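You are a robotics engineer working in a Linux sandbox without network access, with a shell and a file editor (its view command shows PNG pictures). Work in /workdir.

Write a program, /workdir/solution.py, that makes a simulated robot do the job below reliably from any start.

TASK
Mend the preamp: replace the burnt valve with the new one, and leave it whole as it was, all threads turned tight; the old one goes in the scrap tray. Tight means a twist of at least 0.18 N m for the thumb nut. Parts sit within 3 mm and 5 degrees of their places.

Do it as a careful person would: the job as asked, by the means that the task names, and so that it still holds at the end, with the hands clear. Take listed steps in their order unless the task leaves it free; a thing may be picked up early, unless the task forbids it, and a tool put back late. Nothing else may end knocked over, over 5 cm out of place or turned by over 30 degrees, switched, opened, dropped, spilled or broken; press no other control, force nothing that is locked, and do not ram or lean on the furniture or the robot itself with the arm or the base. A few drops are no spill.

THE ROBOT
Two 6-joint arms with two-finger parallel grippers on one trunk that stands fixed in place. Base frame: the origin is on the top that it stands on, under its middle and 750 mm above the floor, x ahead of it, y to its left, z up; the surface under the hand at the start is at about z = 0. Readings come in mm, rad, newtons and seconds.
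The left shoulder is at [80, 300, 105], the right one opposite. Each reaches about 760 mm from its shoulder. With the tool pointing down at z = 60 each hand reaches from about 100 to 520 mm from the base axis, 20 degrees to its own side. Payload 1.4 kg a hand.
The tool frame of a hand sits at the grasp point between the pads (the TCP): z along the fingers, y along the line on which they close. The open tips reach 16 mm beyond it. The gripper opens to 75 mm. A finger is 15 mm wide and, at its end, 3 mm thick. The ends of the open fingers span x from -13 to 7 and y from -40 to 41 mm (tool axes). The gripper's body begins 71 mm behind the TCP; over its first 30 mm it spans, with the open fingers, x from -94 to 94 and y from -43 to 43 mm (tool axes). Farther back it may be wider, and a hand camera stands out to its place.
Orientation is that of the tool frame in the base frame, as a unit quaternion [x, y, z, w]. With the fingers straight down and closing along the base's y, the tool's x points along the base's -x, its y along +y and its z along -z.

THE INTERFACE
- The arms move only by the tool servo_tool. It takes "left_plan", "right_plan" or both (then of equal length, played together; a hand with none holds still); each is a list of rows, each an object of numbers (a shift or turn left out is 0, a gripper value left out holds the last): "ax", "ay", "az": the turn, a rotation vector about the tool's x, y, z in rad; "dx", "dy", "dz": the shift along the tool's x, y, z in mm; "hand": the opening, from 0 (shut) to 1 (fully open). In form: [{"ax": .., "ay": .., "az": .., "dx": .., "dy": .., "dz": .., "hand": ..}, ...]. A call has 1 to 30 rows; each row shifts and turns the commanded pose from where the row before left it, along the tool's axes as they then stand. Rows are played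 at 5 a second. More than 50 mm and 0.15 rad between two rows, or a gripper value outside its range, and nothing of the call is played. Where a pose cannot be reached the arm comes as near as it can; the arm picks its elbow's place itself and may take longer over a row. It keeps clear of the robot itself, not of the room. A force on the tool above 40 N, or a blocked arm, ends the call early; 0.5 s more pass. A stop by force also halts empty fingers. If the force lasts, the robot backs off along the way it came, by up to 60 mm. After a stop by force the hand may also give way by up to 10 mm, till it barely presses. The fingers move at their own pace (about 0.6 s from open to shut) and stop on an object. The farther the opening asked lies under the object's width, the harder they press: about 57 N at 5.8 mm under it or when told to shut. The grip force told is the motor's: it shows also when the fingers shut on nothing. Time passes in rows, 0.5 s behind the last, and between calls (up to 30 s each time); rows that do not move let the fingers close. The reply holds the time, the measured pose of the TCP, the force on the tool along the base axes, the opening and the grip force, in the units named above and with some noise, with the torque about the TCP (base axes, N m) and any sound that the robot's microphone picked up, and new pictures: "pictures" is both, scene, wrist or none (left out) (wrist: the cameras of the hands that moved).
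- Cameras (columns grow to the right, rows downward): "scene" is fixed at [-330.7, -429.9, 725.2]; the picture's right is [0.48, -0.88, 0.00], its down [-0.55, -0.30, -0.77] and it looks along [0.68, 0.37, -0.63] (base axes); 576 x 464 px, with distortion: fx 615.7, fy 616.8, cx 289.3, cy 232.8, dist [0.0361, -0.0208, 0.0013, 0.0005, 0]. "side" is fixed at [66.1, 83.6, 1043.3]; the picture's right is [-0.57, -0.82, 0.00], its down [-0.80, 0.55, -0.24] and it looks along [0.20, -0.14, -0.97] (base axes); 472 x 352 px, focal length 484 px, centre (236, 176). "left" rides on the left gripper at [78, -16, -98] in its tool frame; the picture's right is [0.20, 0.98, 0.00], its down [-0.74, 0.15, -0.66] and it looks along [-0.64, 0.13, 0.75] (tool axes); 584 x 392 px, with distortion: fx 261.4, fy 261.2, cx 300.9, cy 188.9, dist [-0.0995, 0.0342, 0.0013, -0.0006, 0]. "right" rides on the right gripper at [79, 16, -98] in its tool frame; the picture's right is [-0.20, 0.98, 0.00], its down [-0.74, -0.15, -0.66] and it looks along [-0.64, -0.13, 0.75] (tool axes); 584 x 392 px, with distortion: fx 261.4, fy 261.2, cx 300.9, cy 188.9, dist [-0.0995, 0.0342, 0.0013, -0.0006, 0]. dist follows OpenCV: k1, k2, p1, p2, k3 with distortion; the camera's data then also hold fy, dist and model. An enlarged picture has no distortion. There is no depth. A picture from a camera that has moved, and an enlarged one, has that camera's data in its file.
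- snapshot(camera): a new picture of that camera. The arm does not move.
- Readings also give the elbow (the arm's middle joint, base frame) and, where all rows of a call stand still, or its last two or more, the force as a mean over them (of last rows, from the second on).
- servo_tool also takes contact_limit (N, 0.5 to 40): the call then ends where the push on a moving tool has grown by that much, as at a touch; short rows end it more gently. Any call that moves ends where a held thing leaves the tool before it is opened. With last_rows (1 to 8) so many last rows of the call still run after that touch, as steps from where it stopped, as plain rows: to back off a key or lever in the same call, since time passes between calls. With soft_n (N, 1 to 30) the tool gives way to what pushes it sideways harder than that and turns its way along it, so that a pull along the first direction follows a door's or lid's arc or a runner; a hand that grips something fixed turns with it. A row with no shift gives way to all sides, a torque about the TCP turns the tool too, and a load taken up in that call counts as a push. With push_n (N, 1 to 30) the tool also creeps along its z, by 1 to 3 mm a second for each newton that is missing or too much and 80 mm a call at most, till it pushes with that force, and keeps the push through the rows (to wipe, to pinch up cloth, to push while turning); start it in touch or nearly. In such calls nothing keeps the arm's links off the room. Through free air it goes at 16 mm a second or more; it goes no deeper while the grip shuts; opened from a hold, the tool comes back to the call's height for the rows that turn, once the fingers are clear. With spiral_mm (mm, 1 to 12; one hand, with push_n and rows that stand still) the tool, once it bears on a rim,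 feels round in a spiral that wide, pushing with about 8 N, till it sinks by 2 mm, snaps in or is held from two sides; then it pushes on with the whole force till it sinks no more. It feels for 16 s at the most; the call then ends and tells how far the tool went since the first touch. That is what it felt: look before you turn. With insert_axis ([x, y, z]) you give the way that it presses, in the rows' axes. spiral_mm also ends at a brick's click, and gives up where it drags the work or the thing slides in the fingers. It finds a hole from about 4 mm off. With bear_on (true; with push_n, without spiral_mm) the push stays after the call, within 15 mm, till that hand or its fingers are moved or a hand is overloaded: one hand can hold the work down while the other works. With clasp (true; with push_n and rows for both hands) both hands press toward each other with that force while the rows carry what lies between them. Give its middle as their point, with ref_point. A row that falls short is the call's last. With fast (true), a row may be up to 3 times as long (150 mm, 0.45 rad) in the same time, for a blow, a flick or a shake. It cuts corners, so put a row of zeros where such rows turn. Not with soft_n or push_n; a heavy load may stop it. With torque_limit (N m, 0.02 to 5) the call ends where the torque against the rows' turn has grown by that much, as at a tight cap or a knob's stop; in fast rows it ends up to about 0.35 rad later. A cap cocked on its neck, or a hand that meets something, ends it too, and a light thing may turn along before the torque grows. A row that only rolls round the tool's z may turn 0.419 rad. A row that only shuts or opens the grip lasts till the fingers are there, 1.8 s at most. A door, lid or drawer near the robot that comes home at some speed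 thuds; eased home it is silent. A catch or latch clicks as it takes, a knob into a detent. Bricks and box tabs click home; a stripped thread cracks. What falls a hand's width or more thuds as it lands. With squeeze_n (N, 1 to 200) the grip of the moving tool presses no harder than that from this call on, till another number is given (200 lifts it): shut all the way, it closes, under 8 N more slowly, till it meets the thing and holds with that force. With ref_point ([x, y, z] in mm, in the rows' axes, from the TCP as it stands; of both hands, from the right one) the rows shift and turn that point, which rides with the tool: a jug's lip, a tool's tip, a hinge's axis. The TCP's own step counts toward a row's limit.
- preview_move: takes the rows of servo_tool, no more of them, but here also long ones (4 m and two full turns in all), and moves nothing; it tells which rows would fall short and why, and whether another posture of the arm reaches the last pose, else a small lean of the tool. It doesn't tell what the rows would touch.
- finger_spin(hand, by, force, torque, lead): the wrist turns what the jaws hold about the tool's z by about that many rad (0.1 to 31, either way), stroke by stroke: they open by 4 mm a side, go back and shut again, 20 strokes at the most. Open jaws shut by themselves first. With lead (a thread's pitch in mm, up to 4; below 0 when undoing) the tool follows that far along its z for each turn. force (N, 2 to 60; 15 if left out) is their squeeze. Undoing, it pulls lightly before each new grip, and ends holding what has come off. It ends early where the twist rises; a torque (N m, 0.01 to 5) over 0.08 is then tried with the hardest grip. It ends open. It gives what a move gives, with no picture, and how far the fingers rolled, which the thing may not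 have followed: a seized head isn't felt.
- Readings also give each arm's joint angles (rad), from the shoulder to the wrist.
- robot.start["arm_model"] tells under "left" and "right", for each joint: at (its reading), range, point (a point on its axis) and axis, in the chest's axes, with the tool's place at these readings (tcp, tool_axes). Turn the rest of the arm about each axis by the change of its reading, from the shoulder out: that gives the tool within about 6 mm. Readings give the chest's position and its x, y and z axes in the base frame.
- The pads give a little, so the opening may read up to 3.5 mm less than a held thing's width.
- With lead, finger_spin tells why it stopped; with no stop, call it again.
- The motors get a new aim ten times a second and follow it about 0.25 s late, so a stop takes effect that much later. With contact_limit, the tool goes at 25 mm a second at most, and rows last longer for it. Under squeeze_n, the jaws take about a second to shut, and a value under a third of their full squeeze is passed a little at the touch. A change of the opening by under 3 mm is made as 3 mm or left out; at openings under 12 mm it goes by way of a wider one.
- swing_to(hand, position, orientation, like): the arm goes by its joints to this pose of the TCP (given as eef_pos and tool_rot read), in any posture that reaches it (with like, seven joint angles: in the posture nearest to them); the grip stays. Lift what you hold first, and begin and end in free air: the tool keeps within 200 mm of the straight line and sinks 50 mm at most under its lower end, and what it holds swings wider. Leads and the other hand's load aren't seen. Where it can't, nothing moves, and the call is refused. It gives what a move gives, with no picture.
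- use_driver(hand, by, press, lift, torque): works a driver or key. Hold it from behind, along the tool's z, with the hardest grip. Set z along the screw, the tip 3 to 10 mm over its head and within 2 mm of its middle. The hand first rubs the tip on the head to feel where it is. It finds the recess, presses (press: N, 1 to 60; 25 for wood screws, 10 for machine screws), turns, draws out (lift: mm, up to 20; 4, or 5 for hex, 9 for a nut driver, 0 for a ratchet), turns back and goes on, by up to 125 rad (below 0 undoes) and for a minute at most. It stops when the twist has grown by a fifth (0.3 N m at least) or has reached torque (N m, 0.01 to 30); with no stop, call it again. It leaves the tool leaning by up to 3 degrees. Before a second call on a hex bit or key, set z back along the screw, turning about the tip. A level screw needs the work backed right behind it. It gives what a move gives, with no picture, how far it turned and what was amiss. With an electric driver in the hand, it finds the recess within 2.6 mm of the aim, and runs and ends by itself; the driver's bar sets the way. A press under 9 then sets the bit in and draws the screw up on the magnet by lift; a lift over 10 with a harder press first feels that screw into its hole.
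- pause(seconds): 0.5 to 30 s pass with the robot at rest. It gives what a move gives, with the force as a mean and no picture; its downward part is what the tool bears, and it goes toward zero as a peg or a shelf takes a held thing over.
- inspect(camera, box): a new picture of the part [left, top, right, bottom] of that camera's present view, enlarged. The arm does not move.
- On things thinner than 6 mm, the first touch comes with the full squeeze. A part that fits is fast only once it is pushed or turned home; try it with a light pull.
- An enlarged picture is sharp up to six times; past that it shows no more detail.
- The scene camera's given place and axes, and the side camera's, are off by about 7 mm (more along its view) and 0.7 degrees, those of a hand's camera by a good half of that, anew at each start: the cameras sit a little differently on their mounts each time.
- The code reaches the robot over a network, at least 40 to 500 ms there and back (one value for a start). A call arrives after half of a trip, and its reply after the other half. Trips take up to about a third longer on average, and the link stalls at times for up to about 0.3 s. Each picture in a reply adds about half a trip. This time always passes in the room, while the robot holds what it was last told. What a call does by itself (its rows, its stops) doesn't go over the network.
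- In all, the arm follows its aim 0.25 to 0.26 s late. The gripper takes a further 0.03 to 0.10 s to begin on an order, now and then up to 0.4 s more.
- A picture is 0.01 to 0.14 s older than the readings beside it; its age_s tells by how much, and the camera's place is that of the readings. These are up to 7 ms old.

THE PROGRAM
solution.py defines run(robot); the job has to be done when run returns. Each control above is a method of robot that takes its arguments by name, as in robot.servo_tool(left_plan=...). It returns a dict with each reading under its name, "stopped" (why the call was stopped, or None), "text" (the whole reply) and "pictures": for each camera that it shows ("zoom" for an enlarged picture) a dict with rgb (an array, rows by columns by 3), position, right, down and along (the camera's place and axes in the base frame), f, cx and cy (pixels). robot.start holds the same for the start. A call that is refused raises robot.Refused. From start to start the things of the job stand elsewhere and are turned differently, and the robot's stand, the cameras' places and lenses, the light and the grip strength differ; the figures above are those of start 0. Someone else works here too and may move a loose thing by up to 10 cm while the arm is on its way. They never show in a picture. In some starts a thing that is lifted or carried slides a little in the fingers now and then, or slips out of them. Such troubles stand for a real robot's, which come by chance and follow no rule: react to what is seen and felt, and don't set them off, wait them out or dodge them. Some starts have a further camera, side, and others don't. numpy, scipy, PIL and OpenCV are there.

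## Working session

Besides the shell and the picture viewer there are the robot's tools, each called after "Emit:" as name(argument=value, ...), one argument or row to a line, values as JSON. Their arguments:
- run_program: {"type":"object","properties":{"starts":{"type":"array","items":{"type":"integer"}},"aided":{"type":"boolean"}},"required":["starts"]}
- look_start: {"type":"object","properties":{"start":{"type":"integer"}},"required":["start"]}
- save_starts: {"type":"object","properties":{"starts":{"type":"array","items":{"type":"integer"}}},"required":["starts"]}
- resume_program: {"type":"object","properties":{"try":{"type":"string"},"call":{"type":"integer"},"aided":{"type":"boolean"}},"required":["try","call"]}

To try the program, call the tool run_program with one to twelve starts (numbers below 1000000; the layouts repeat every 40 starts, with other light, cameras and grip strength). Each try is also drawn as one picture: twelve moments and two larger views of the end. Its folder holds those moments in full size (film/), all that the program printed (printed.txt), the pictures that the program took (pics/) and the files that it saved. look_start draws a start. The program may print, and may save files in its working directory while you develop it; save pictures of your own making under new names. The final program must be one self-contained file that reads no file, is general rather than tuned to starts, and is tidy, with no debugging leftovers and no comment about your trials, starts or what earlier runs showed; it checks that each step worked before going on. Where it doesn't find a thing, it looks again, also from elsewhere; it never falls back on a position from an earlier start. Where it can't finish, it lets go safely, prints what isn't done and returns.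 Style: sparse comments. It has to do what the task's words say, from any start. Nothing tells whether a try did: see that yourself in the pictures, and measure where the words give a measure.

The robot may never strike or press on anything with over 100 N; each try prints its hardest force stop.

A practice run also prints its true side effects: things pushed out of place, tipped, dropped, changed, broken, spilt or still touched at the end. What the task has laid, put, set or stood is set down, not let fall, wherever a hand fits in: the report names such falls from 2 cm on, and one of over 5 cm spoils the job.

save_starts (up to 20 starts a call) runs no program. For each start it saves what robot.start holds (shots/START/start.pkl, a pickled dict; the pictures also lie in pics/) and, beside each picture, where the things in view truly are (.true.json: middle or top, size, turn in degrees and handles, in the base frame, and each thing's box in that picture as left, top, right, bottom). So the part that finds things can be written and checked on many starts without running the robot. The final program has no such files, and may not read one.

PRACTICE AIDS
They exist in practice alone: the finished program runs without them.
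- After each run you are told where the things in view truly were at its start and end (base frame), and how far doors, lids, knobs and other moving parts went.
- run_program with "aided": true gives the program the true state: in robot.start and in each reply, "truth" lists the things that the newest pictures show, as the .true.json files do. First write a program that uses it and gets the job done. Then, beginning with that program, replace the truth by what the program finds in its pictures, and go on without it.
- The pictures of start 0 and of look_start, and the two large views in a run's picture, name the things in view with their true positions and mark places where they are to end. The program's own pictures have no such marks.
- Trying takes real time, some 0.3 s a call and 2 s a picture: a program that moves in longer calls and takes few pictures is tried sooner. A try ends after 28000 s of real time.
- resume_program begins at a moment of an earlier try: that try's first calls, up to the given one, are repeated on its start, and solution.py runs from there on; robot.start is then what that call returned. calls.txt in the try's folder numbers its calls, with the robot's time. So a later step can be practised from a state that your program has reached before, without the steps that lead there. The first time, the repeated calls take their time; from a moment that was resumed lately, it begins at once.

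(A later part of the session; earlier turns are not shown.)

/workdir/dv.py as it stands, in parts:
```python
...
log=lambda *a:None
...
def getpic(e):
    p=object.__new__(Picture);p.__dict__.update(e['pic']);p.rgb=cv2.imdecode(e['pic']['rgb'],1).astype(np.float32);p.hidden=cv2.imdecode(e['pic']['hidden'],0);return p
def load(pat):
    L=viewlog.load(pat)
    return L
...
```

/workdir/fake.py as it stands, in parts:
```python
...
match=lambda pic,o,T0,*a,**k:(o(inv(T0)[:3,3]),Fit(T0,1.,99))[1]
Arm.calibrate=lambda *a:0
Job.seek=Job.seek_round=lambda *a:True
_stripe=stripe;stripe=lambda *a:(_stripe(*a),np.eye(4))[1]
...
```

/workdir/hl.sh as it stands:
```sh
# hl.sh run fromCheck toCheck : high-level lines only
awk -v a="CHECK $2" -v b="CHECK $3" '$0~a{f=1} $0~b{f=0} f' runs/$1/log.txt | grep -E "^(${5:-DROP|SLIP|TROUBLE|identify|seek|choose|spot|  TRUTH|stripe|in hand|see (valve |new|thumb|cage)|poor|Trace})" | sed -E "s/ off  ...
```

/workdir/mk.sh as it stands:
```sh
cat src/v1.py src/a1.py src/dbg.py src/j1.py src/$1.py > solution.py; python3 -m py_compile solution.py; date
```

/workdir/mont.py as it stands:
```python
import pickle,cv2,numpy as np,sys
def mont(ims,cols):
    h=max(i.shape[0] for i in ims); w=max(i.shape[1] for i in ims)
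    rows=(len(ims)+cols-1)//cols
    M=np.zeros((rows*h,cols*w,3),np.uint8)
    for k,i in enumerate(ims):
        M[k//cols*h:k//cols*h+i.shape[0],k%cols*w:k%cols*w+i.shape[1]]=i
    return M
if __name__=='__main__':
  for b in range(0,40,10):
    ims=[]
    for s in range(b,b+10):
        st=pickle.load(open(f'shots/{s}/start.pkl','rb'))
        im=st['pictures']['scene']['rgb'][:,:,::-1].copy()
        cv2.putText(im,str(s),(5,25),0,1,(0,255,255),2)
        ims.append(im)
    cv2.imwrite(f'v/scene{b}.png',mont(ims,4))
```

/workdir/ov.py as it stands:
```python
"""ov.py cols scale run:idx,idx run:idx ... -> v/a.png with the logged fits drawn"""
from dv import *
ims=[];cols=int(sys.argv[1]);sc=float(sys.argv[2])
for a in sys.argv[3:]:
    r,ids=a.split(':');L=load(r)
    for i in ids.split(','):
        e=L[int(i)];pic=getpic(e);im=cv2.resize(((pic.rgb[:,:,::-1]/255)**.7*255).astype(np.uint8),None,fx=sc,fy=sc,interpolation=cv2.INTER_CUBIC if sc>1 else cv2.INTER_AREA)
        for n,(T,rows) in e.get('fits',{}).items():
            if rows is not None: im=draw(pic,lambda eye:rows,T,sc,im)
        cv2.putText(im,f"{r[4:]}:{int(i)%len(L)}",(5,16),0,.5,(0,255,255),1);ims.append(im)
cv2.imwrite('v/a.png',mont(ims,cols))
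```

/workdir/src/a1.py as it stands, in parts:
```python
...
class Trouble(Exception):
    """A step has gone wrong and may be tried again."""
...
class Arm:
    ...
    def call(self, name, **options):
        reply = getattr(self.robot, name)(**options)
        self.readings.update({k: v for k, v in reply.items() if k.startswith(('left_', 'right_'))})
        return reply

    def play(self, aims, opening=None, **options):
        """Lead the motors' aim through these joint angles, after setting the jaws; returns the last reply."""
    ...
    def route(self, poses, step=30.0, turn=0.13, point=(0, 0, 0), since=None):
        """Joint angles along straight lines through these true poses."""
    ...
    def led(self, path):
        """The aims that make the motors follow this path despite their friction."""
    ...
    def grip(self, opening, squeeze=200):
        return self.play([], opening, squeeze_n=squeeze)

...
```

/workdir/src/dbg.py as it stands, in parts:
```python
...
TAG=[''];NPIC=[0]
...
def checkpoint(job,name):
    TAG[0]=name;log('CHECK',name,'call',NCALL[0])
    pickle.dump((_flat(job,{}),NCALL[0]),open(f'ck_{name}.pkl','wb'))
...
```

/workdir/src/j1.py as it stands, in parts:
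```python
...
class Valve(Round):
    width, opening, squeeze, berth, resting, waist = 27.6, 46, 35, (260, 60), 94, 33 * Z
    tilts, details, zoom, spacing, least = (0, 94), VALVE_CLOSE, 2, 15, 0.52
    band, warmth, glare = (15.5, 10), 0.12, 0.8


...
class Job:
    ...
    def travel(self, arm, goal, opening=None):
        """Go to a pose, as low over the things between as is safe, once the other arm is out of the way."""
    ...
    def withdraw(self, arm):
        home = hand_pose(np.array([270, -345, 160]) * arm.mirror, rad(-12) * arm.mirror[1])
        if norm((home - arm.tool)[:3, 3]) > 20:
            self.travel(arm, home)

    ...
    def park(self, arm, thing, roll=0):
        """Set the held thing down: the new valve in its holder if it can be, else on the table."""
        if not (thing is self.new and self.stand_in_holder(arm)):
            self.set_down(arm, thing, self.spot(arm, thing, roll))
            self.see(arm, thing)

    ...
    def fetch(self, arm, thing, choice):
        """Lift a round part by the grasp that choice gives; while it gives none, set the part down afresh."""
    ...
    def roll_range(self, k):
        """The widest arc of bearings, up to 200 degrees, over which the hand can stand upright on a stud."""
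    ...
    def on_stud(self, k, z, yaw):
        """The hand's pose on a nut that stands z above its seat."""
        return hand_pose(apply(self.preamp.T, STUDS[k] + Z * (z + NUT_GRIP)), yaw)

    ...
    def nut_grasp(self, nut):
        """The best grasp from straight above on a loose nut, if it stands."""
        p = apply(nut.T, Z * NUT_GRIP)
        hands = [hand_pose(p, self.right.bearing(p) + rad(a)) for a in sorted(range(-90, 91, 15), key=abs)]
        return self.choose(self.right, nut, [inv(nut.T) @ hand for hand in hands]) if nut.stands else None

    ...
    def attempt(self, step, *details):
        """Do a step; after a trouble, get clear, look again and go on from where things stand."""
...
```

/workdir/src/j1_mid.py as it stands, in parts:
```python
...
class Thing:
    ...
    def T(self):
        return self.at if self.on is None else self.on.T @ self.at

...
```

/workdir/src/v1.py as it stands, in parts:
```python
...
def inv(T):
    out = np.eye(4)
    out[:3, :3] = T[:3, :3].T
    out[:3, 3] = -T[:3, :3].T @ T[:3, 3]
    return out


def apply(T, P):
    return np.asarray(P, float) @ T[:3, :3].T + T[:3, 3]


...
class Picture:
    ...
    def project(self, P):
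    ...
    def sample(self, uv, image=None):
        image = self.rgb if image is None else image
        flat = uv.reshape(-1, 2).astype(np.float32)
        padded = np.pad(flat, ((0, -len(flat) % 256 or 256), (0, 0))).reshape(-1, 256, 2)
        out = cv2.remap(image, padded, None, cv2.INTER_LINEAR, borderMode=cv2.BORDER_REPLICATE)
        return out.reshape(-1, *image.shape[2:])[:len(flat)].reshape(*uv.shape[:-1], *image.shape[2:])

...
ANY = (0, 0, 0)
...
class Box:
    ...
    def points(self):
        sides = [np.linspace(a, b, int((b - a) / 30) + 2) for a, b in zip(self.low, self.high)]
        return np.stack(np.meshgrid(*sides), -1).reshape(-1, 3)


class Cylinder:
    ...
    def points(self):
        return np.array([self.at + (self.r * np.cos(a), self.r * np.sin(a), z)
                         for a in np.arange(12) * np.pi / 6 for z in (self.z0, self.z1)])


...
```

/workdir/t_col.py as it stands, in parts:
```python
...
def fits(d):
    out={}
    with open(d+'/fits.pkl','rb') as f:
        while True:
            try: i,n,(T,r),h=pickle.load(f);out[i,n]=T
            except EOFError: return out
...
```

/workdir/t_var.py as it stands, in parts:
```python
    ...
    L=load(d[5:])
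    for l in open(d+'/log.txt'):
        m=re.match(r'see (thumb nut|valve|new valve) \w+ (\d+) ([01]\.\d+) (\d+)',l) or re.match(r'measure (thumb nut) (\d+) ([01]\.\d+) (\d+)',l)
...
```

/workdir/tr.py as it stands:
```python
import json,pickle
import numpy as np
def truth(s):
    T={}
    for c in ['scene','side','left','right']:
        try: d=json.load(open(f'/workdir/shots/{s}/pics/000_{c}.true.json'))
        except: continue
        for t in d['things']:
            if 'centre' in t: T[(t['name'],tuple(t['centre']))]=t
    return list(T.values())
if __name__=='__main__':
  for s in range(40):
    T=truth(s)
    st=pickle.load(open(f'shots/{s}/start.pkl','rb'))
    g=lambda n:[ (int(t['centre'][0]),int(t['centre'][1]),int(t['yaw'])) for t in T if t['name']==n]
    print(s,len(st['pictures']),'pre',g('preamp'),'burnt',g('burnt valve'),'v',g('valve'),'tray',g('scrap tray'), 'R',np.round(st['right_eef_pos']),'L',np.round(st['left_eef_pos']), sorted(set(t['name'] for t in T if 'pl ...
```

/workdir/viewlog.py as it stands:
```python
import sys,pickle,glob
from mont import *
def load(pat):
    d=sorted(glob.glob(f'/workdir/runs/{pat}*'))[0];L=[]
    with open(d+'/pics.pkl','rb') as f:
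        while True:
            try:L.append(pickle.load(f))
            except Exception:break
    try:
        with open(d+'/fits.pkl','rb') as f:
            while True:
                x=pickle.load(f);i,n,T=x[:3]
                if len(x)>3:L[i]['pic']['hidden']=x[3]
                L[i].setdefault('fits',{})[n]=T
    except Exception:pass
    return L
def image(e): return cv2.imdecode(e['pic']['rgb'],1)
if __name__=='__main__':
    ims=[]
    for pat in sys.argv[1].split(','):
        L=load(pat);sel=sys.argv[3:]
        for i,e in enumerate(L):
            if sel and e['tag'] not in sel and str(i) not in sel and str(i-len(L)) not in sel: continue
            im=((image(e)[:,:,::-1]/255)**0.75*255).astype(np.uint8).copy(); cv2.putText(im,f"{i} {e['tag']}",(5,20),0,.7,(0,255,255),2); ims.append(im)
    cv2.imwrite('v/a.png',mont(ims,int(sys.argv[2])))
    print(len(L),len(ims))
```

```bash
cd /workdir && sed -i 's/^Job.seek=Job.seek_round=lambda \*a:True/Job.seek=Job.seek_round=Round.coloured=lambda *a:True/' fake.py && SHOW=choose,TROUBLE python3 fake.py 0 | cut -c1-100 | sort | uniq -c | head; cat > t_col2.py <<'EOF'
from dv import *
import re,collections
def fits(d):
    out={}
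    with open(d+'/fits.pkl','rb') as f:
        while True:
            try: i,n,(T,r),h=pickle.load(f);out[i,n]=T
            except EOFError: return out
def tint(self,pic,T):
    r, z = self.band
    P = np.vstack([Cylinder(0, 0, r, z - k, z + k, ANY).points() for k in (1, 2.5)])
    near = np.argsort(-P[:, :2] @ inv(T)[:2, 3])[:len(P) // 3]
    red, green, blue = np.median(pic.sample(pic.project(apply(T, P[near]))), 0) + 5
    return np.r_[(red - blue) / (red + blue),(red + green + blue) / 3/np.median(pic.rgb)]
A=collections.defaultdict(list)
for d in sorted(glob.glob('runs/01[6789]*')):
    L=load(d[5:]);F=fits(d)
    for l in open(d+'/log.txt'):
        m=re.match(r'(see|identify) (thumb nut|new valve|valve) (?:right |left )?(\d+) ([01]\.\d+) (\d+)',l)
        if not m: continue
        k='nut' if 'nut' in m[2] else 'valve';i=int(m[3])
        if float(m[4])<0.55: continue
        t=tint(Nut if k=='nut' else Valve,getpic(L[i]),F[i,m[2]]);A[m[1],k].append(t)
        if k=='nut' and t[0]<0.33 or k=='valve' and (t[0]<0.18 or t[1]>0.7): print(d[5:].replace('start',''),i,m[1][0],k,m[4],t,end=' | ')
for k,v in A.items(): print('\n',k,len(v),np.percentile(v,[0,3,50,97,100],axis=0).T.ravel())
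EOF
python3 t_col2.py
```

```text
      1 -- 0 [ 273. -148.] -84.0
     12 TROUBLE Trouble('a nut is tight but not down on the cage')
      1 The preamp is mended.
      2 choose 0 [0. 0. 0.]
      1 choose 0 [0. 0.]
      1 choose 0 [0.]
      1 choose 2 [0. 0. 0.]
      1 choose 7 [0.]
      1 cpu 23 s, robot 559 s
019_104 46 i valve 0.55 [0.04 0.95] | 019_104 58 i valve 0.68 [0.11 0.57] | 019_104 65 i valve 0.67 [0.16 0.51] | 019_104 66 s valve 0.69 [0.16 0.49] | 019_104 67 s valve 0.61 [0.03 0.68] | 019_104 81 i valve 0.68 [0.13 0.49] | 019_104 82 s valve 0.73 [0.17 0.48] | 019_104 83 s valve 0.67 [0.04 0.56] | 019_104 102 s valve 0.79 [0.07 0.47] | 019_104 117 i valve 0.70 [0.13 0.48] | 019_104 118 s valve 0.76 [0.16 0.51] | 019_104 119 s valve 0.76 [0.08 0.48] | 019_104 137 i valve 0.56 [-0.11  0.35] | 019_104 141 i valve 0.57 [-0.07  0.54] | 019_104 143 i valve 0.55 [-0.11  0.2 ] | 019_104 158 i valve 0.60 [-0.07  0.53] | 019_105 71 i valve 0.63 [0.01 2.08] | 019_105 80 i valve 0.70 [0.17 0.47] | 019_105 86 i valve 0.60 [0.07 1.05] | 019_105 90 i valve 0.55 [0.03 0.25] | 019_105 94 i valve 0.56 [-0.01  0.25] | 019_105 98 i valve 0.58 [0.03 0.23] | 019_105 106 i valve 0.60 [0.05 0.38] | 019_105 116 i valve 0.93 [0.13 1.12] | 019_105 119 i valve 0.76 [0.04 0.43] | 019_110 46 i valve 0.55 [0.05 0.99] | 019_110 50 i valve 0.58 [0.02 0.36] | 019_110 53 i valve 0.59 [0.13 1.05] | 019_110 60 i valve 0.57 [0.07 1.12] | 019_110 64 i valve 0.55 [0.13 0.97] | 019_110 66 i valve 0.56 [0.1  0.85] | 019_110 67 i valve 0.57 [0.07 0.53] | 019_110 70 i valve 0.56 [0.07 0.51] | 019_110 71 i valve 0.58 [0.13 1.17] | 019_110 79 i valve 0.76 [0.11 0.41] | 019_110 85 i valve 0.94 [0.04 0.19] | 019_110 86 i valve 0.68 [0.08 0.77] | 019_110 92 i valve 0.86 [0.05 0.86] | 019_110 95 i valve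 0.61 [0.08 0.49] | 019_110 110 i valve 0.67 [-0.09  0.72] | 019_110 113 i valve 0.60 [0.06 0.27] | 019_110 114 i valve 0.63 [0.04 0.49] | 019_110 117 i valve 0.62 [0.09 0.27] | 019_110 119 i valve 0.62 [0.01 0.48] | 019_110 124 i valve 0.56 [0.03 0.27] | 019_110 125 i valve 0.65 [0.06 0.5 ] | 019_110 128 i valve 0.56 [0.04 0.3 ] | 019_110 129 i valve 0.59 [0.23 1.22] | 019_110 130 i valve 0.56 [0.02 0.27] | 019_110 131 i valve 0.57 [0.03 1.55] | 019_110 135 i valve 0.62 [0.03 0.46] | 019_110 137 i valve 0.57 [0.03 0.27] | 019_110 139 i valve 0.55 [-0.05  0.26] | 019_110 142 i valve 0.67 [0.   0.46] | 019_110 145 i valve 0.59 [0.02 0.29] | 019_110 146 i valve 0.62 [0.03 0.48] | 019_110 152 i valve 0.55 [0.   0.28] | 019_110 153 i valve 0.66 [0.   0.46] | 019_112 22 i nut 0.78 [0.06 0.29] | 019_112 53 i valve 0.58 [0.3  1.19] | 019_112 90 s nut 0.57 [0.09 1.98] | 019_112 92 i nut 0.76 [-0.07  0.26] | 019_112 132 s nut 0.74 [0.08 0.88] | 019_112 133 s nut 0.86 [-0.01  1.06] | 019_112 153 i nut 0.76 [0.04 0.12] | 019_112 156 i nut 0.63 [0.11 1.03] | 019_112 160 i nut 0.60 [0.14 1.65] | 019_112 162 i nut 0.62 [0.07 0.61] | 019_112 163 i nut 0.62 [0.02 1.09] | 019_112 174 i nut 0.59 [-0.06  0.84] | 019_112 176 i nut 0.68 [0.29 0.62] | 019_112 185 i nut 0.55 [-0.2   0.84] | 019_112 186 i nut 0.57 [0.13 1.05] | 019_112 187 i nut 0.55 [0.05 0.25] | 019_112 195 i nut 0.60 [0.04 0.24] | 019_112 196 i nut 0.57 [-0.02  0.76] | 019_112 198 i nut 0.62 [0.08 0.35] | 019_112 199 i nut 0.67 [0.02 1.17] | 
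 ('see', 'nut') 101 [-0.01  0.47  0.62  0.72  0.79  0.29  0.32  0.53  1.72  1.98]

 ('identify', 'nut') 34 [-0.2  -0.07  0.41  0.74  0.79  0.12  0.24  0.61  1.65  1.72]

 ('see', 'valve') 23 [0.03 0.04 0.27 0.44 0.44 0.17 0.2  0.3  0.6  0.68]

 ('identify', 'valve') 76 [-0.11 -0.08  0.09  0.4   0.41  0.19  0.22  0.46  1.21  2.08]
```

```bash
cd /workdir && sed -i 's/band, warmth, glare = (15.5, 10), 0.12, 0.8/band, warmth, glare = (15.5, 10), 0.06, 0.8/' src/j1.py && cat > src/e10.py <<'EOF'
PLAN=[];RNG=[None]
_travel=Job.travel
def _dtravel(self,arm,goal,opening=None):
    load=self.load(arm)
    if not(load and arm.holds and TAG[0] in PLAN): return _travel(self,arm,goal,opening)
    PLAN.remove(TAG[0])
    def part(*poses,**o):
        path=arm.route(poses,10);k=int(len(path)*RNG[0].uniform(0.1,1))+1
        arm.play(arm.led(path[:k][::-1][::3][::-1]))
    arm.move=part
    try: _travel(self,arm,goal,opening)
    finally: del arm.move
    p=load[0].T[:3,3].round();arm.grip(min(75,arm.width+12));arm.holds=0;arm.call('pause',seconds=1.5)
    print('DROP',TAG[0],load[0].name,p);log('DROP',TAG[0],load[0].name,p)
    raise Trouble('let go on purpose')
Job.travel=_dtravel
@guarded
def run(robot):
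    rng=RNG[0]=np.random.default_rng(int(robot.start['right_eef_pos'][0]*1000+robot.start['left_eef_pos'][2]*77))
    job=Job(robot);k=int(rng.integers(2));nut=job.nuts[k]
    PLAN[:]=['a','b','c']
    checkpoint(job,'start');job.attempt(job.survey)
    checkpoint(job,'a');job.attempt(job.remove_nut,k)
    def carry():
        if nut.on is None: job.fetch(job.right,nut,lambda:job.nut_grasp(nut))
        if TAG[0] in PLAN: job.travel(job.right,job.on_stud(k,32,job.roll_range(k)[1]))
        else: job.park(job.right,nut)
    checkpoint(job,'b');job.attempt(carry)
    checkpoint(job,'c');job.attempt(job.refit_nut,k)
    checkpoint(job,'end');job.withdraw(job.right);print('done')
EOF
sh mk.sh e10
```

```text
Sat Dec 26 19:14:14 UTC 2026
```

Emit:
run_program(
  starts=[112,116,117,118,119,120,121,122],
  aided=true,
)

```text
start 112: the program ran to its end; ended at 412 s after 201 calls; force stops 0; side effects: none; picture: runs/020_start112/film.png
truly, at the start (base frame, mm): preamp middle [303.0, -150.0, 64.0], turned -94.0 degrees; valve cage middle [306.0, -110.0, 75.0], turned -94.0 degrees; valve middle [308.0, -84.0, 73.0], turned -94.0 degrees; valve middle [273.0, 217.0, 42.0], turned -91.0 degrees; thumb nut middle [311.0, -49.0, 121.0], turned -94.0 degrees; thumb nut middle [302.0, -171.0, 121.0], turned -94.0 degrees; burnt valve middle [304.0, -136.0, 73.0], turned -94.0 degrees; scrap tray inside top [304.0, -375.0, 4.0], turned -90.0 degrees; green plug middle [452.0, 309.0, 7.0], turned -90.0 degrees; red lead middle [334.0, 329.0, 4.0]; green plug middle [452.0, 349.0, 7.0], turned -90.0 degrees; blue lead middle [334.0, 389.0, 4.0]; scrap tray middle [304.0, -375.0, 15.0], turned -90.0 degrees; valve holder middle [273.0, 217.0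, 10.0], turned -91.0 degrees; red plug middle [242.0, 309.0, 7.0], turned -90.0 degrees; red plug middle [242.0, 349.0, 7.0], turned -90.0 degrees
truly, at the end (base frame, mm): preamp middle [303.0, -150.0, 64.0], turned -94.0 degrees; valve cage middle [306.0, -110.0, 75.0], turned -94.0 degrees; valve middle [308.0, -84.0, 73.0], turned -94.0 degrees; valve middle [273.0, 217.0, 42.0], turned -91.0 degrees; thumb nut middle [133.0, -102.0, 10.0], turned 28.0 degrees; thumb nut middle [302.0, -171.0, 121.0], turned -94.0 degrees; burnt valve middle [304.0, -136.0, 73.0], turned -94.0 degrees; scrap tray inside top [304.0, -375.0, 4.0], turned -90.0 degrees; red plug middle [242.0, 349.0, 7.0], turned -90.0 degrees; blue plug middle [242.0, 369.0, 7.0], turned -90.0 degrees; red plug middle [242.0, 309.0, 7.0], turned -90.0 degrees; blue plug middle [242.0, 409.0, 7.0], turned -90.0 degrees; red lead middle [334.0, 329.0, 4.0]; yellow plug middle [242.0, 429.0, 7.0], turned -90.0 degrees; blue lead middle [334.0, 389.0, 4.0]; valve holder middle [273.0, 217.0, 10.0], turned -91.0 degrees
DROP a thumb nut [237. -75. 149.]
DROP b thumb nut [209. -79.  44.]
EXC Stuck('the thumb nut is not where it was')

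start 116: the program ran to its end; ended at 257 s after 120 calls; force stops 0; side effects: cage nut is still touched; picture: runs/020_start116/film.png
truly, at the start (base frame, mm): preamp middle [245.0, -157.0, 64.0], turned -86.0 degrees; valve cage middle [242.0, -117.0, 75.0], turned -86.0 degrees; valve middle [282.0, 219.0, 42.0], turned -85.0 degrees; thumb nut middle [238.0, -56.0, 121.0], turned -86.0 degrees; thumb nut middle [247.0, -178.0, 121.0], turned -86.0 degrees; scrap tray inside top [300.0, -368.0, 4.0], turned -90.0 degrees; green plug middle [452.0, 309.0, 7.0], turned -90.0 degrees; red lead middle [334.0, 329.0, 4.0]; green plug middle [452.0, 349.0, 7.0], turned -90.0 degrees; blue lead middle [334.0, 389.0, 4.0]; scrap tray middle [300.0, -368.0, 15.0], turned -90.0 degrees; valve holder middle [282.0, 219.0, 10.0], turned -85.0 degrees; red plug middle [242.0, 309.0, 7.0], turned -90.0 degrees; green lead middle [545.0, 329.0, 4.0]; red plug middle [242.0, 349.0, 7.0], turned -90.0 degrees; blue plug middle [242.0, 369.0, 7.0], turned -90.0 degrees
truly, at the end (base frame, mm): preamp middle [245.0, -157.0, 64.0], turned -86.0 degrees; valve cage middle [242.0, -117.0, 75.0], turned -86.0 degrees; valve middle [282.0, 219.0, 42.0], turned -85.0 degrees; thumb nut middle [238.0, -56.0, 121.0], turned -86.0 degrees; thumb nut middle [73.0, -166.0, 60.0], turned 168.0 degrees; scrap tray inside top [300.0, -368.0, 4.0], turned -90.0 degrees; red plug middle [242.0, 349.0, 7.0], turned -90.0 degrees; blue plug middle [242.0, 369.0, 7.0], turned -90.0 degrees; red plug middle [242.0, 309.0, 7.0], turned -90.0 degrees; blue plug middle [242.0, 409.0, 7.0], turned -90.0 degrees; red lead middle [334.0, 329.0, 4.0]; yellow plug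 middle [242.0, 429.0, 7.0], turned -90.0 degrees; blue lead middle [334.0, 389.0, 4.0]; yellow plug middle [242.0, 469.0, 7.0], turned -90.0 degrees; yellow lead middle [334.0, 449.0, 4.0]; valve holder middle [282.0, 219.0, 10.0], turned -85.0 degrees
DROP a thumb nut [ 104. -120.   87.]
DROP b thumb nut [ 117. -126.  115.]
EXC Stuck('the right arm is stopped on its way')

start 117: the program ran to its end; ended at 252 s after 122 calls; force stops 0; side effects: cage nut is still touched; picture: runs/020_start117/film.png
truly, at the start (base frame, mm): preamp middle [233.0, -149.0, 64.0], turned -84.0 degrees; valve cage middle [229.0, -110.0, 75.0], turned -84.0 degrees; valve middle [278.0, 232.0, 42.0], turned -67.0 degrees; thumb nut middle [222.0, -49.0, 121.0], turned -84.0 degrees; thumb nut middle [236.0, -170.0, 121.0], turned -84.0 degrees; scrap tray inside top [312.0, -371.0, 4.0], turned -86.0 degrees; green plug middle [452.0, 309.0, 7.0], turned -90.0 degrees; red lead middle [334.0, 329.0, 4.0]; green plug middle [452.0, 349.0, 7.0], turned -90.0 degrees; blue lead middle [334.0, 389.0, 4.0]; scrap tray middle [312.0, -371.0, 15.0], turned -86.0 degrees; valve holder middle [278.0, 232.0, 10.0], turned -67.0 degrees; red plug middle [242.0, 309.0, 7.0], turned -90.0 degrees; green lead middle [545.0, 329.0, 4.0]; red plug middle [242.0, 349.0, 7.0], turned -90.0 degrees; blue plug middle [242.0, 369.0, 7.0], turned -90.0 degrees
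truly, at the end (base frame, mm): preamp middle [233.0, -149.0, 64.0], turned -84.0 degrees; valve cage middle [229.0, -110.0, 75.0], turned -84.0 degrees; valve middle [226.0, -84.0, 73.0], turned -84.0 degrees; valve middle [278.0, 232.0, 42.0], turned -67.0 degrees; thumb nut middle [86.0, -167.0, 41.0], turned 72.0 degrees; thumb nut middle [236.0, -170.0, 121.0], turned -84.0 degrees; scrap tray inside top [312.0, -371.0, 4.0], turned -86.0 degrees; red plug middle [242.0, 349.0, 7.0], turned -90.0 degrees; blue plug middle [242.0, 369.0, 7.0], turned -90.0 degrees; red plug middle [242.0, 309.0, 7.0], turned -90.0 degrees; blue plug middle [242.0, 409.0, 7.0], turned -90.0 degrees; red lead middle [334.0, 329.0, 4.0]; yellow plug middle [242.0, 429.0, 7.0], turned -90.0 degrees; blue lead middle [334.0, 389.0, 4.0]; valve holder middle [278.0, 232.0, 10.0], turned -67.0 degrees; yellow plug middle [242.0, 469.0, 7.0], turned -90.0 degrees
DROP a thumb nut [ 112. -118.  149.]
DROP b thumb nut [198. -65. 135.]
EXC Stuck('the right arm is stopped on its way')

start 118: the program ran to its end; ended at 303 s after 132 calls; force stops 0; side effects: cage nut is still touched; picture: runs/020_start118/film.png
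truly, at the start (base frame, mm): preamp middle [228.0, -141.0, 64.0], turned -88.0 degrees; valve cage middle [227.0, -101.0, 75.0], turned -88.0 degrees; valve middle [226.0, -75.0, 73.0], turned -88.0 degrees; valve middle [278.0, 194.0, 42.0], turned -124.0 degrees; thumb nut middle [225.0, -40.0, 121.0], turned -88.0 degrees; thumb nut middle [229.0, -162.0, 121.0], turned -88.0 degrees; burnt valve middle [228.0, -127.0, 73.0], turned -88.0 degrees; scrap tray inside top [276.0, -368.0, 4.0], turned -86.0 degrees; green plug middle [452.0, 309.0, 7.0], turned -90.0 degrees; red lead middle [334.0, 329.0, 4.0]; green plug middle [452.0, 349.0, 7.0], turned -90.0 degrees; blue lead middle [334.0, 389.0, 4.0]; scrap tray middle [276.0, -368.0, 15.0], turned -86.0 degrees; red plug middle [242.0, 309.0, 7.0], turned -90.0 degrees; valve holder middle [278.0, 194.0, 10.0], turned -124.0 degrees; green lead middle [545.0, 329.0, 4.0]
truly, at the end (base frame, mm): preamp middle [228.0, -141.0, 64.0], turned -88.0 degrees; valve cage middle [227.0, -101.0, 75.0], turned -88.0 degrees; valve middle [226.0, -75.0, 73.0], turned -88.0 degrees; valve middle [278.0, 194.0, 42.0], turned -124.0 degrees; thumb nut middle [225.0, -40.0, 121.0], turned -88.0 degrees; thumb nut middle [86.0, -169.0, 35.0], turned -97.0 degrees; burnt valve middle [228.0, -127.0, 73.0], turned -88.0 degrees; scrap tray inside top [276.0, -368.0, 4.0], turned -86.0 degrees; red plug middle [242.0, 349.0, 7.0], turned -90.0 degrees; blue plug middle [242.0, 369.0, 7.0], turned -90.0 degrees; red plug middle [242.0, 309.0, 7.0], turned -90.0 degrees; blue plug middle [242.0, 409.0, 7.0], turned -90.0 degrees; red lead middle [334.0, 329.0, 4.0]; blue lead middle [334.0, 389.0, 4.0]; yellow plug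 middle [242.0, 429.0, 7.0], turned -90.0 degrees; yellow lead middle [334.0, 449.0, 4.0]
DROP a thumb nut [ 103. -121.  149.]
DROP b thumb nut [ 100. -108.  205.]
EXC Stuck('the right arm is stopped on its way')

start 119: the program ran to its end; ended at 304 s after 164 calls; force stops 0; side effects: cage nut is still touched; picture: runs/020_start119/film.png
truly, at the start (base frame, mm): preamp middle [282.0, -161.0, 64.0], turned -90.0 degrees; valve cage middle [282.0, -121.0, 75.0], turned -90.0 degrees; valve middle [282.0, -95.0, 73.0], turned -90.0 degrees; valve middle [315.0, 189.0, 42.0], turned -106.0 degrees; thumb nut middle [281.0, -60.0, 121.0], turned -90.0 degrees; thumb nut middle [282.0, -182.0, 121.0], turned -90.0 degrees; burnt valve middle [282.0, -147.0, 73.0], turned -90.0 degrees; scrap tray inside top [300.0, -368.0, 4.0], turned -90.0 degrees; green plug middle [452.0, 309.0, 7.0], turned -90.0 degrees; red lead middle [334.0, 329.0, 4.0]; green plug middle [452.0, 349.0, 7.0], turned -90.0 degrees; blue lead middle [334.0, 389.0, 4.0]; scrap tray middle [300.0, -368.0, 15.0], turned -90.0 degrees; valve holder middle [315.0, 189.0, 10.0], turned -106.0 degrees; red plug middle [242.0, 309.0, 7.0], turned -90.0 degrees; green lead middle [545.0, 329.0, 4.0]
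truly, at the end (base frame, mm): preamp middle [282.0, -161.0, 64.0], turned -90.0 degrees; valve cage middle [282.0, -121.0, 75.0], turned -90.0 degrees; valve middle [282.0, -95.0, 73.0], turned -90.0 degrees; valve middle [315.0, 189.0, 42.0], turned -106.0 degrees; thumb nut middle [281.0, -60.0, 121.0], turned -90.0 degrees; thumb nut middle [133.0, -95.0, 114.0], turned 158.0 degrees; burnt valve middle [282.0, -147.0, 73.0], turned -90.0 degrees; scrap tray inside top [300.0, -368.0, 4.0], turned -90.0 degrees; red plug middle [242.0, 349.0, 7.0], turned -90.0 degrees; blue plug middle [242.0, 369.0, 7.0], turned -90.0 degrees; red plug middle [242.0, 309.0, 7.0], turned -90.0 degrees; blue plug middle [242.0, 409.0, 7.0], turned -90.0 degrees; red lead middle [334.0, 329.0, 4.0]; blue lead middle [334.0, 389.0, 4.0]; yellow plug middle [242.0, 429.0, 7.0], turned -90.0 degrees; yellow plug middle [242.0, 469.0, 7.0], turned -90.0 degrees
DROP a thumb nut [ 133. -104.   52.]
DROP b thumb nut [ 279. -179.  139.]
DROP c thumb nut [ 215. -147.  116.]
EXC Stuck('the right arm is stopped on its way')

start 120: the program ran to its end; ended at 189 s after 100 calls; force stops 0; side effects: none; picture: runs/020_start120/film.png
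truly, at the start (base frame, mm): preamp middle [273.0, -148.0, 64.0], turned -84.0 degrees; valve cage middle [269.0, -108.0, 75.0], turned -84.0 degrees; valve middle [266.0, -82.0, 73.0], turned -84.0 degrees; valve middle [275.0, 204.0, 42.0], turned -86.0 degrees; thumb nut middle [263.0, -47.0, 121.0], turned -84.0 degrees; thumb nut middle [275.0, -169.0, 121.0], turned -84.0 degrees; burnt valve middle [271.0, -134.0, 73.0], turned -84.0 degrees; scrap tray inside top [307.0, -376.0, 4.0], turned -88.0 degrees; green plug middle [452.0, 309.0, 7.0], turned -90.0 degrees; red lead middle [334.0, 329.0, 4.0]; green plug middle [452.0, 349.0, 7.0], turned -90.0 degrees; blue lead middle [334.0, 389.0, 4.0]; scrap tray middle [307.0, -376.0, 15.0], turned -88.0 degrees; red plug middle [242.0, 309.0, 7.0], turned -90.0 degrees; valve holder middle [275.0, 204.0, 10.0], turned -86.0 degrees; green lead middle [545.0, 329.0, 4.0]
truly, at the end (base frame, mm): preamp middle [273.0, -148.0, 64.0], turned -84.0 degrees; valve cage middle [269.0, -108.0, 75.0], turned -84.0 degrees; valve middle [266.0, -82.0, 73.0], turned -84.0 degrees; valve middle [275.0, 204.0, 42.0], turned -86.0 degrees; thumb nut middle [129.0, -98.0, 8.0], turned 98.0 degrees; thumb nut middle [275.0, -169.0, 121.0], turned -84.0 degrees; burnt valve middle [271.0, -134.0, 73.0], turned -84.0 degrees; scrap tray inside top [307.0, -376.0, 4.0], turned -88.0 degrees; red plug middle [242.0, 349.0, 7.0], turned -90.0 degrees; blue plug middle [242.0, 369.0, 7.0], turned -90.0 degrees; red plug middle [242.0, 309.0, 7.0], turned -90.0 degrees; blue plug middle [242.0, 409.0, 7.0], turned -90.0 degrees; red lead middle [334.0, 329.0, 4.0]; blue lead middle [334.0, 389.0, 4.0]; yellow plug middle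 [242.0, 429.0, 7.0], turned -90.0 degrees; yellow lead middle [334.0, 449.0, 4.0]
DROP a thumb nut [174. -84. 138.]
DROP b thumb nut [133. -97.  34.]
EXC Stuck('the right arm is stopped on its way')

start 121: the program ran to its end; ended at 318 s after 172 calls; force stops 0; side effects: none; picture: runs/020_start121/film.png
truly, at the start (base frame, mm): preamp middle [256.0, -152.0, 64.0], turned -94.0 degrees; valve cage middle [259.0, -112.0, 75.0], turned -94.0 degrees; valve middle [285.0, 221.0, 42.0], turned -101.0 degrees; thumb nut middle [263.0, -51.0, 121.0], turned -94.0 degrees; thumb nut middle [255.0, -173.0, 121.0], turned -94.0 degrees; burnt valve middle [257.0, -138.0, 73.0], turned -94.0 degrees; scrap tray inside top [288.0, -372.0, 4.0], turned -88.0 degrees; green plug middle [452.0, 309.0, 7.0], turned -90.0 degrees; red lead middle [334.0, 329.0, 4.0]; green plug middle [452.0, 349.0, 7.0], turned -90.0 degrees; blue lead middle [334.0, 389.0, 4.0]; valve holder middle [285.0, 221.0, 10.0], turned -101.0 degrees; scrap tray middle [288.0, -372.0, 15.0], turned -88.0 degrees; red plug middle [242.0, 309.0, 7.0], turned -90.0 degrees; green lead middle [545.0, 329.0, 4.0]; red plug middle [242.0, 349.0, 7.0], turned -90.0 degrees
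truly, at the end (base frame, mm): preamp middle [256.0, -152.0, 64.0], turned -94.0 degrees; valve cage middle [259.0, -112.0, 75.0], turned -94.0 degrees; valve middle [260.0, -86.0, 73.0], turned -94.0 degrees; valve middle [285.0, 221.0, 42.0], turned -101.0 degrees; thumb nut middle [106.0, -164.0, 14.0], turned 76.0 degrees; thumb nut middle [255.0, -173.0, 121.0], turned -94.0 degrees; burnt valve middle [257.0, -138.0, 73.0], turned -94.0 degrees; scrap tray inside top [288.0, -372.0, 4.0], turned -88.0 degrees; red plug middle [242.0, 349.0, 7.0], turned -90.0 degrees; blue plug middle [242.0, 369.0, 7.0], turned -90.0 degrees; red plug middle [242.0, 309.0, 7.0], turned -90.0 degrees; blue plug middle [242.0, 409.0, 7.0], turned -90.0 degrees; red lead middle [334.0, 329.0, 4.0]; blue lead middle [334.0, 389.0, 4.0]; yellow plug middle [242.0, 429.0, 7.0], turned -90.0 degrees; valve holder middle [285.0, 221.0, 10.0], turned -101.0 degrees
DROP a thumb nut [ 104. -119.   39.]
DROP b thumb nut [ 99. -69.  95.]
DROP c thumb nut [157. -93. 114.]
EXC Stuck('the right arm is stopped on its way')

start 122: the program ran to its end; ended at 493 s after 268 calls; force stops 0; side effects: none; picture: runs/020_start122/film.png
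truly, at the start (base frame, mm): preamp middle [300.0, -144.0, 64.0], turned -96.0 degrees; valve cage middle [304.0, -104.0, 75.0], turned -96.0 degrees; valve middle [272.0, 177.0, 42.0], turned -106.0 degrees; thumb nut middle [311.0, -43.0, 121.0], turned -96.0 degrees; thumb nut middle [297.0, -164.0, 121.0], turned -96.0 degrees; scrap tray inside top [307.0, -373.0, 4.0], turned -93.0 degrees; green plug middle [452.0, 309.0, 7.0], turned -90.0 degrees; red lead middle [334.0, 329.0, 4.0]; green plug middle [452.0, 349.0, 7.0], turned -90.0 degrees; blue lead middle [334.0, 389.0, 4.0]; scrap tray middle [307.0, -373.0, 15.0], turned -93.0 degrees; red plug middle [242.0, 309.0, 7.0], turned -90.0 degrees; green lead middle [545.0, 329.0, 4.0]; red plug middle [242.0, 349.0, 7.0], turned -90.0 degrees; blue plug middle [242.0, 369.0, 7.0], turned -90.0 degrees; yellow lead middle [334.0, 449.0, 4.0]
truly, at the end (base frame, mm): preamp middle [300.0, -144.0, 64.0], turned -96.0 degrees; valve cage middle [304.0, -104.0, 75.0], turned -96.0 degrees; valve middle [307.0, -78.0, 73.0], turned -96.0 degrees; valve middle [272.0, 177.0, 42.0], turned -106.0 degrees; thumb nut middle [311.0, -43.0, 121.0], turned 119.0 degrees; thumb nut middle [297.0, -164.0, 121.0], turned -96.0 degrees; burnt valve middle [301.0, -130.0, 73.0], turned -96.0 degrees; scrap tray inside top [307.0, -373.0, 4.0], turned -93.0 degrees; red plug middle [242.0, 349.0, 7.0], turned -90.0 degrees; blue plug middle [242.0, 369.0, 7.0], turned -90.0 degrees; red plug middle [242.0, 309.0, 7.0], turned -90.0 degrees; scrap tray middle [307.0, -373.0, 15.0], turned -93.0 degrees; red lead middle [334.0, 329.0, 4.0]; blue lead middle [334.0, 389.0, 4.0]; white plug middle [242.0, -461.0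, 7.0], turned -90.0 degrees; yellow lead middle [334.0, 449.0, 4.0]
DROP a thumb nut [ 131. -104.   78.]
DROP b thumb nut [ 130. -106.  105.]
DROP c thumb nut [274. -54. 132.]
done
```

```bash
cd /workdir && for s in 116 117 118 119 120 121; do echo == $s; grep -n -B4 -m1 "TROUBLE Trouble('the right arm is stopped" runs/020_start$s/log.txt | cut -c1-420 | sed -E 's/  +/ /g' | tail -4; done
```

```text
== 116
172-spot thumb nut [ 90. -165.] 167.51164270894893 gap 32.75439131407879
173-travel right [ 79.25 -162.51 49.25] height 156 gap -2
174- 96 right=27 t 208.3 rt 440 [ 80.3 -162.8 70.1] F [ 1. -0.8 0. ] T [ 0. 0.01 -0.02] w 25.8 56.5 lag [ 0.1 4. 2.9 -5.8 -0.5 0.2] ["right hand out of reach, approached as far as the arm can: row 27 (row 27: the arm would meet the robot's body; short by 22.0 mm and 0.0 rad)", 'the right forearm leant on something, up to 19 N']
175:TROUBLE Trouble('the right arm is stopped on its way')
== 117
175-miss 2.2
176-in hand thumb nut 22 10 0.97 35 [ 2.02 -1.1 -1.54] axis [37.42 -0.45]
177- 98 right=4 t 204.7 rt 430 [ 80.3 -163.2 45.2] F [-0.2 -0.4 -0.9] T [-0.03 -0.02 -0.01] w 25.5 56.5 lag [ 0.5 4.3 2.2 -5.7 -0.5 -0.7] ["right hand out of reach, approached as far as the arm can: row 1 (row 1: the arm would meet the robot's body; short by 5.0 mm and 0.0 rad)"]
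178:TROUBLE Trouble('the right arm is stopped on its way')
== 118
180-miss 1.8
181-in hand thumb nut 22 10 0.95 35 [ 4.58 -1.04 -1.21] axis [36.74 -0. ]
182- 102 right=4 t 247.6 rt 505 [ 80.2 -164.7 48.1] F [-0.1 -0.5 0.1] T [-0.02 -0.03 0.02] w 25.8 58.6 lag [-0.4 4.2 2.3 -6.1 0.7 -0.7] ["right hand out of reach, approached as far as the arm can: row 1 (row 1: the arm would meet the robot's body; short by 3.0 mm and 0.0 rad)"]
183:TROUBLE Trouble('the right arm is stopped on its way')
== 119
246-spot thumb nut [150. -90.] 66.76521506317329 gap 31.998050564399833
247-travel right [146.39 -99.54 49.42] height 47 gap 16
248- 140 right=14 t 268.5 rt 544 [ 123.4 -110.8 44.6] F [ 1. -0.1 -0.5] T [-0.03 0.05 -0.03] w 25.7 53.3 lag [ -1.3 -18.7 14.3 -17.4 3.2 -6.8] ["right hand out of reach, approached as far as the arm can: row 11 (row 11: the arm would meet the robot's body; short by 9.0 mm and 0.122 rad)"]
249:TROUBLE Trouble('the right arm is stopped on its way')
== 120
151- 83 right=1 t 173.9 rt 387 [133.1 -96.7 49.1] F [-1.5 0.4 -1. ] T [ 0.04 -0.02 -0.05] w 37.2 0.0 lag [-0.1 0.5 0.4 -0.4 -0.1 0.3] 
152- 84 right=1 squee=200 t 175.0 rt 388 [133.3 -96.8 49.2] F [-1.1 0.1 0. ] T [-0.02 0. 0. ] w 55.1 0.0 lag [ 0.2 0.5 0.4 -0.4 0.1 0.3] 
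153- 85 right=14 t 175.9 rt 389 [133.3 -96.8 49.2] F [0.3 0.6 0.3] T [-0.02 0. 0. ] w 55.1 0.0 lag [ 0.2 1.9 -25.5 24. 0.1 0.3] ["right hand out of reach, approached as far as the arm can: row 1 (row 1: the arm would meet the robot's body; short by 17.0 mm and 0.017 rad)"]
154:TROUBLE Trouble('the right arm is stopped on its way')
== 121
276-vantage [ 110. -180. 165.] 127.38013505195957 0.6104059032333163
277-travel right [ 110. -180. 165.] height 115 gap 23
278- 157 right=11 t 306.1 rt 649 [ 86. -163.4 88.4] F [ 0.6 0.3 -0.9] T [ 0.06 0. -0.04] w 44.1 0.0 lag [-39. -22.7 -15.6 10.6 -25. -13.9] ["right hand out of reach, approached as far as the arm can: row 4 (row 4: the arm would meet the robot's body; short by 9.0 mm and 0.07 rad)"]
279:TROUBLE Trouble('the right arm is stopped on its way')
```

```bash
cd /workdir && sh hl.sh 020_start112 a end 150 | tail -70
```

```text
in hand thumb nut 21 10 0.86 30 [ 4.19 -1.07 -1.46] axis [36.18 -0.03]
spot thumb nut [ 180. -150.] 141.3821120713798 gap 37.046639838887955
in hand thumb nut 22 10 0.94 32 [ 3.72 -1.01 -1.3 ] axis [36.76 -0.06]
TROUBLE Trouble('the right arm is stopped on its way')
TROUBLE Trouble('a thing slipped out of the fingers')
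SLIP thumb nut [ 173.46 -140.81 89.52]
 TRUTH [('valve', [308, -84, 73], -94, 0), ('valve', [273, 217, 42], -91, 0), ('thumb nut', [168, -150, 14], -130, 90), ('thumb nut', [302, -171, 121]
identify thumb nut 24 0.94 84 [ 182.63 -152.51 16.54] tilt 90 next 0.59/55
choose 6 [0.]
choose 6 [0.]
see thumb nut right 25 0.95 62 [ 172.38 -144.15 14.6 ] -39.08
see thumb nut right 26 0.91 58 [ 173.02 -142.58 15.12] -39.13
in hand thumb nut 27 10 0.95 36 [-6.98 -0.43 8.19] axis [-53.7 0.02]
spot thumb nut [135. -90.] 100.37900623512829 gap 32.49307389611421
TROUBLE Trouble('the right arm is stopped on its way')
 TRUTH [('valve', [308, -84, 73], -94, 0), ('valve', [273, 217, 42], -91, 0), ('thumb nut', [133, -108, 149], -23, 83), ('thumb nut', [302, -171, 121]
spot thumb nut [135. -90.] 100.37900623512829 gap 32.49307389611421
TROUBLE Trouble('the right arm is stopped on its way')
 TRUTH [('valve', [308, -84, 73], -94, 0), ('valve', [273, 217, 42], -91, 0), ('thumb nut', [126, -101, 149], 5, 74), ('thumb nut', [302, -171, 121], 
spot thumb nut [135. -90.] 100.37900623512829 gap 32.49307389611421
in hand thumb nut 28 10 0.92 35 [-7.29 -0.35 7.69] axis [-53.77 0.04]
see thumb nut right 29 0.45 27 [139.21 -89.94 12.17] 97.48
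identify thumb nut 31 0.84 64 [ 145.42 -105.49 19.47] tilt 59 next 0.56/42
 TRUTH [('valve', [308, -84, 73], -94, 0), ('valve', [273, 217, 42], -91, 0), ('thumb nut', [133, -102, 10], 28, 37), ('thumb nut', [302, -171, 121], 
choose 2 [0.]
choose 4 [0.]
see thumb nut right 32 0.47 31 [ 138.82 -100.01 14.32] -39.68
TROUBLE Trouble('the thumb nut is not where it was')
 TRUTH [('valve', [308, -84, 73], -94, 0), ('valve', [273, 217, 42], -91, 0), ('thumb nut', [133, -102, 10], 28, 37), ('thumb nut', [302, -171, 121], 
identify thumb nut 34 0.84 71 [142.32 -99.67 17.3 ] tilt 59 next 0.51/43
choose 2 [0.]
choose 4 [0.]
see thumb nut right 35 0.45 30 [136.21 -93.66 12.15] -44.46
TROUBLE Trouble('the thumb nut is not where it was')
 TRUTH [('valve', [308, -84, 73], -94, 0), ('valve', [273, 217, 42], -91, 0), ('thumb nut', [133, -102, 10], 28, 37), ('thumb nut', [302, -171, 121], 
identify thumb nut 37 0.81 70 [141.74 -99.55 18.54] tilt 59 next 0.55/47
choose 2 [0.]
choose 4 [0.]
see thumb nut right 38 0.45 29 [135.57 -93.6 13.39] -43.97
TROUBLE Trouble('the thumb nut is not where it was')
 TRUTH [('valve', [308, -84, 73], -94, 0), ('valve', [273, 217, 42], -91, 0), ('thumb nut', [133, -102, 10], 28, 37), ('thumb nut', [302, -171, 121], 
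identify thumb nut 40 0.82 70 [142.24 -99.55 17.84] tilt 59 next 0.52/44
choose 2 [0.]
choose 4 [0.]
see thumb nut right 41 0.41 27 [136.07 -93.6 12.69] -43.99
TROUBLE Trouble('the thumb nut is not where it was')
 TRUTH [('valve', [308, -84, 73], -94, 0), ('valve', [273, 217, 42], -91, 0), ('thumb nut', [133, -102, 10], 28, 37), ('thumb nut', [302, -171, 121], 
identify thumb nut 43 0.84 71 [142.51 -99.1 18.15] tilt 59 next 0.52/44
choose 2 [0.]
choose 4 [0.]
see thumb nut right 44 0.45 30 [136.35 -93.13 13. ] -44.10
TROUBLE Trouble('the thumb nut is not where it was')
 TRUTH [('valve', [308, -84, 73], -94, 0), ('valve', [273, 217, 42], -91, 0), ('thumb nut', [133, -102, 10], 28, 37), ('thumb nut', [302, -171, 121], 
identify thumb nut 46 0.85 72 [142.29 -98.95 18.51] tilt 59 next 0.54/46
choose 2 [0.]
choose 4 [0.]
see thumb nut right 47 0.41 27 [136.14 -92.97 13.36] -44.18
TROUBLE Trouble('the thumb nut is not where it was')
 TRUTH [('valve', [308, -84, 73], -94, 0), ('valve', [273, 217, 42], -91, 0), ('thumb nut', [133, -102, 10], 28, 37), ('thumb nut', [302, -171, 121], 
identify thumb nut 49 0.74 63 [142.22 -99.16 17.68] tilt 59 next 0.53/45
identify thumb nut 50 0.00 0 [ 236.14 -240.97 23.67] tilt 0 next 
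identify thumb nut 51 0.00 0 [ 284.14 -212.97 59.67] tilt 0 next 
identify thumb nut 52 0.00 0 [284.14 -36.97 59.67] tilt 0 next 
identify thumb nut 53 0.00 0 [ 264.14 -136.97 59.67] tilt 0 next 
identify thumb nut 54 0.90 77 [143.02 -98.61 18.62] tilt 59 next 0.54/46
choose 2 [0.]
choose 4 [0.]
see thumb nut right 55 0.42 27 [136.91 -92.59 13.47] -44.53
TROUBLE Trouble('the thumb nut is not where it was')
Traceback (most recent call last):
```

```bash
cd /workdir && grep -ho "('thumb nut', \[[^]]*\], [-0-9.]*, [-0-9.]*)" runs/01[789]*/log.txt runs/020*/log.txt | sed -E "s/.*\[.*, .*, ([-0-9.]*)\], [-0-9.]*, ([-0-9.]*)\)/\1 \2/" | awk '$1<20 || ($1>40 && $1<55)' | sort -n -k2 | uniq -c | tr '\n' ';'; python3 ov.py 3 1.0 020_start112:31,32,34 020_start120:-1,-2,-3; python3 - <<'EOF'
import pickle
s=pickle.load(open('/workdir/shots/0/start.pkl','rb'));m=s['arm_model']['right']
for k,v in m.items():print(k,v)
EOF
```

```text
      1 44.0 0;     98 8.0 0;      7 10.0 37;      1 13.0 90;      6 14.0 90;      5 44.0 180;     15 8.0 180;at [0.00855, 0.45989, 0.0, 1.28666, 1.42785, 1.56416, 0.01187]
range [[-2.58309, 3.01942], [-1.53589, 2.05949], [0.0, 0.0], [0.03491, 3.05433], [-1.53589, 1.53589], [0.03491, 3.10669], [-2.05949, 2.05949]]
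point [[60.0, -300.0, -40.9], [80.0, -299.8, 0.0], [80.0, -299.8, 0.0], [197.2, -298.8, 236.6], [448.9, -296.6, 252.9], [485.9, -296.3, 177.6], [445.3, -296.5, 143.6]]
axis [[0.0, 0.0, 1.0], [-0.0086, 1.0, 0.0], [0.0, 0.0, 0.0], [-0.0086, 1.0, 0.0], [-0.0086, 1.0, 0.0], [-0.9994, -0.0086, 0.0326], [-0.0327, 0.0064, -0.9994]]
slides [False, False, False, False, False, False, False]
tcp [397.0, -295.5, 14.1]
tool_axes [[-0.9995, 0.0033, 0.0327], [0.0035, 1.0, 0.0063], [-0.0327, 0.0064, -0.9994]]
```

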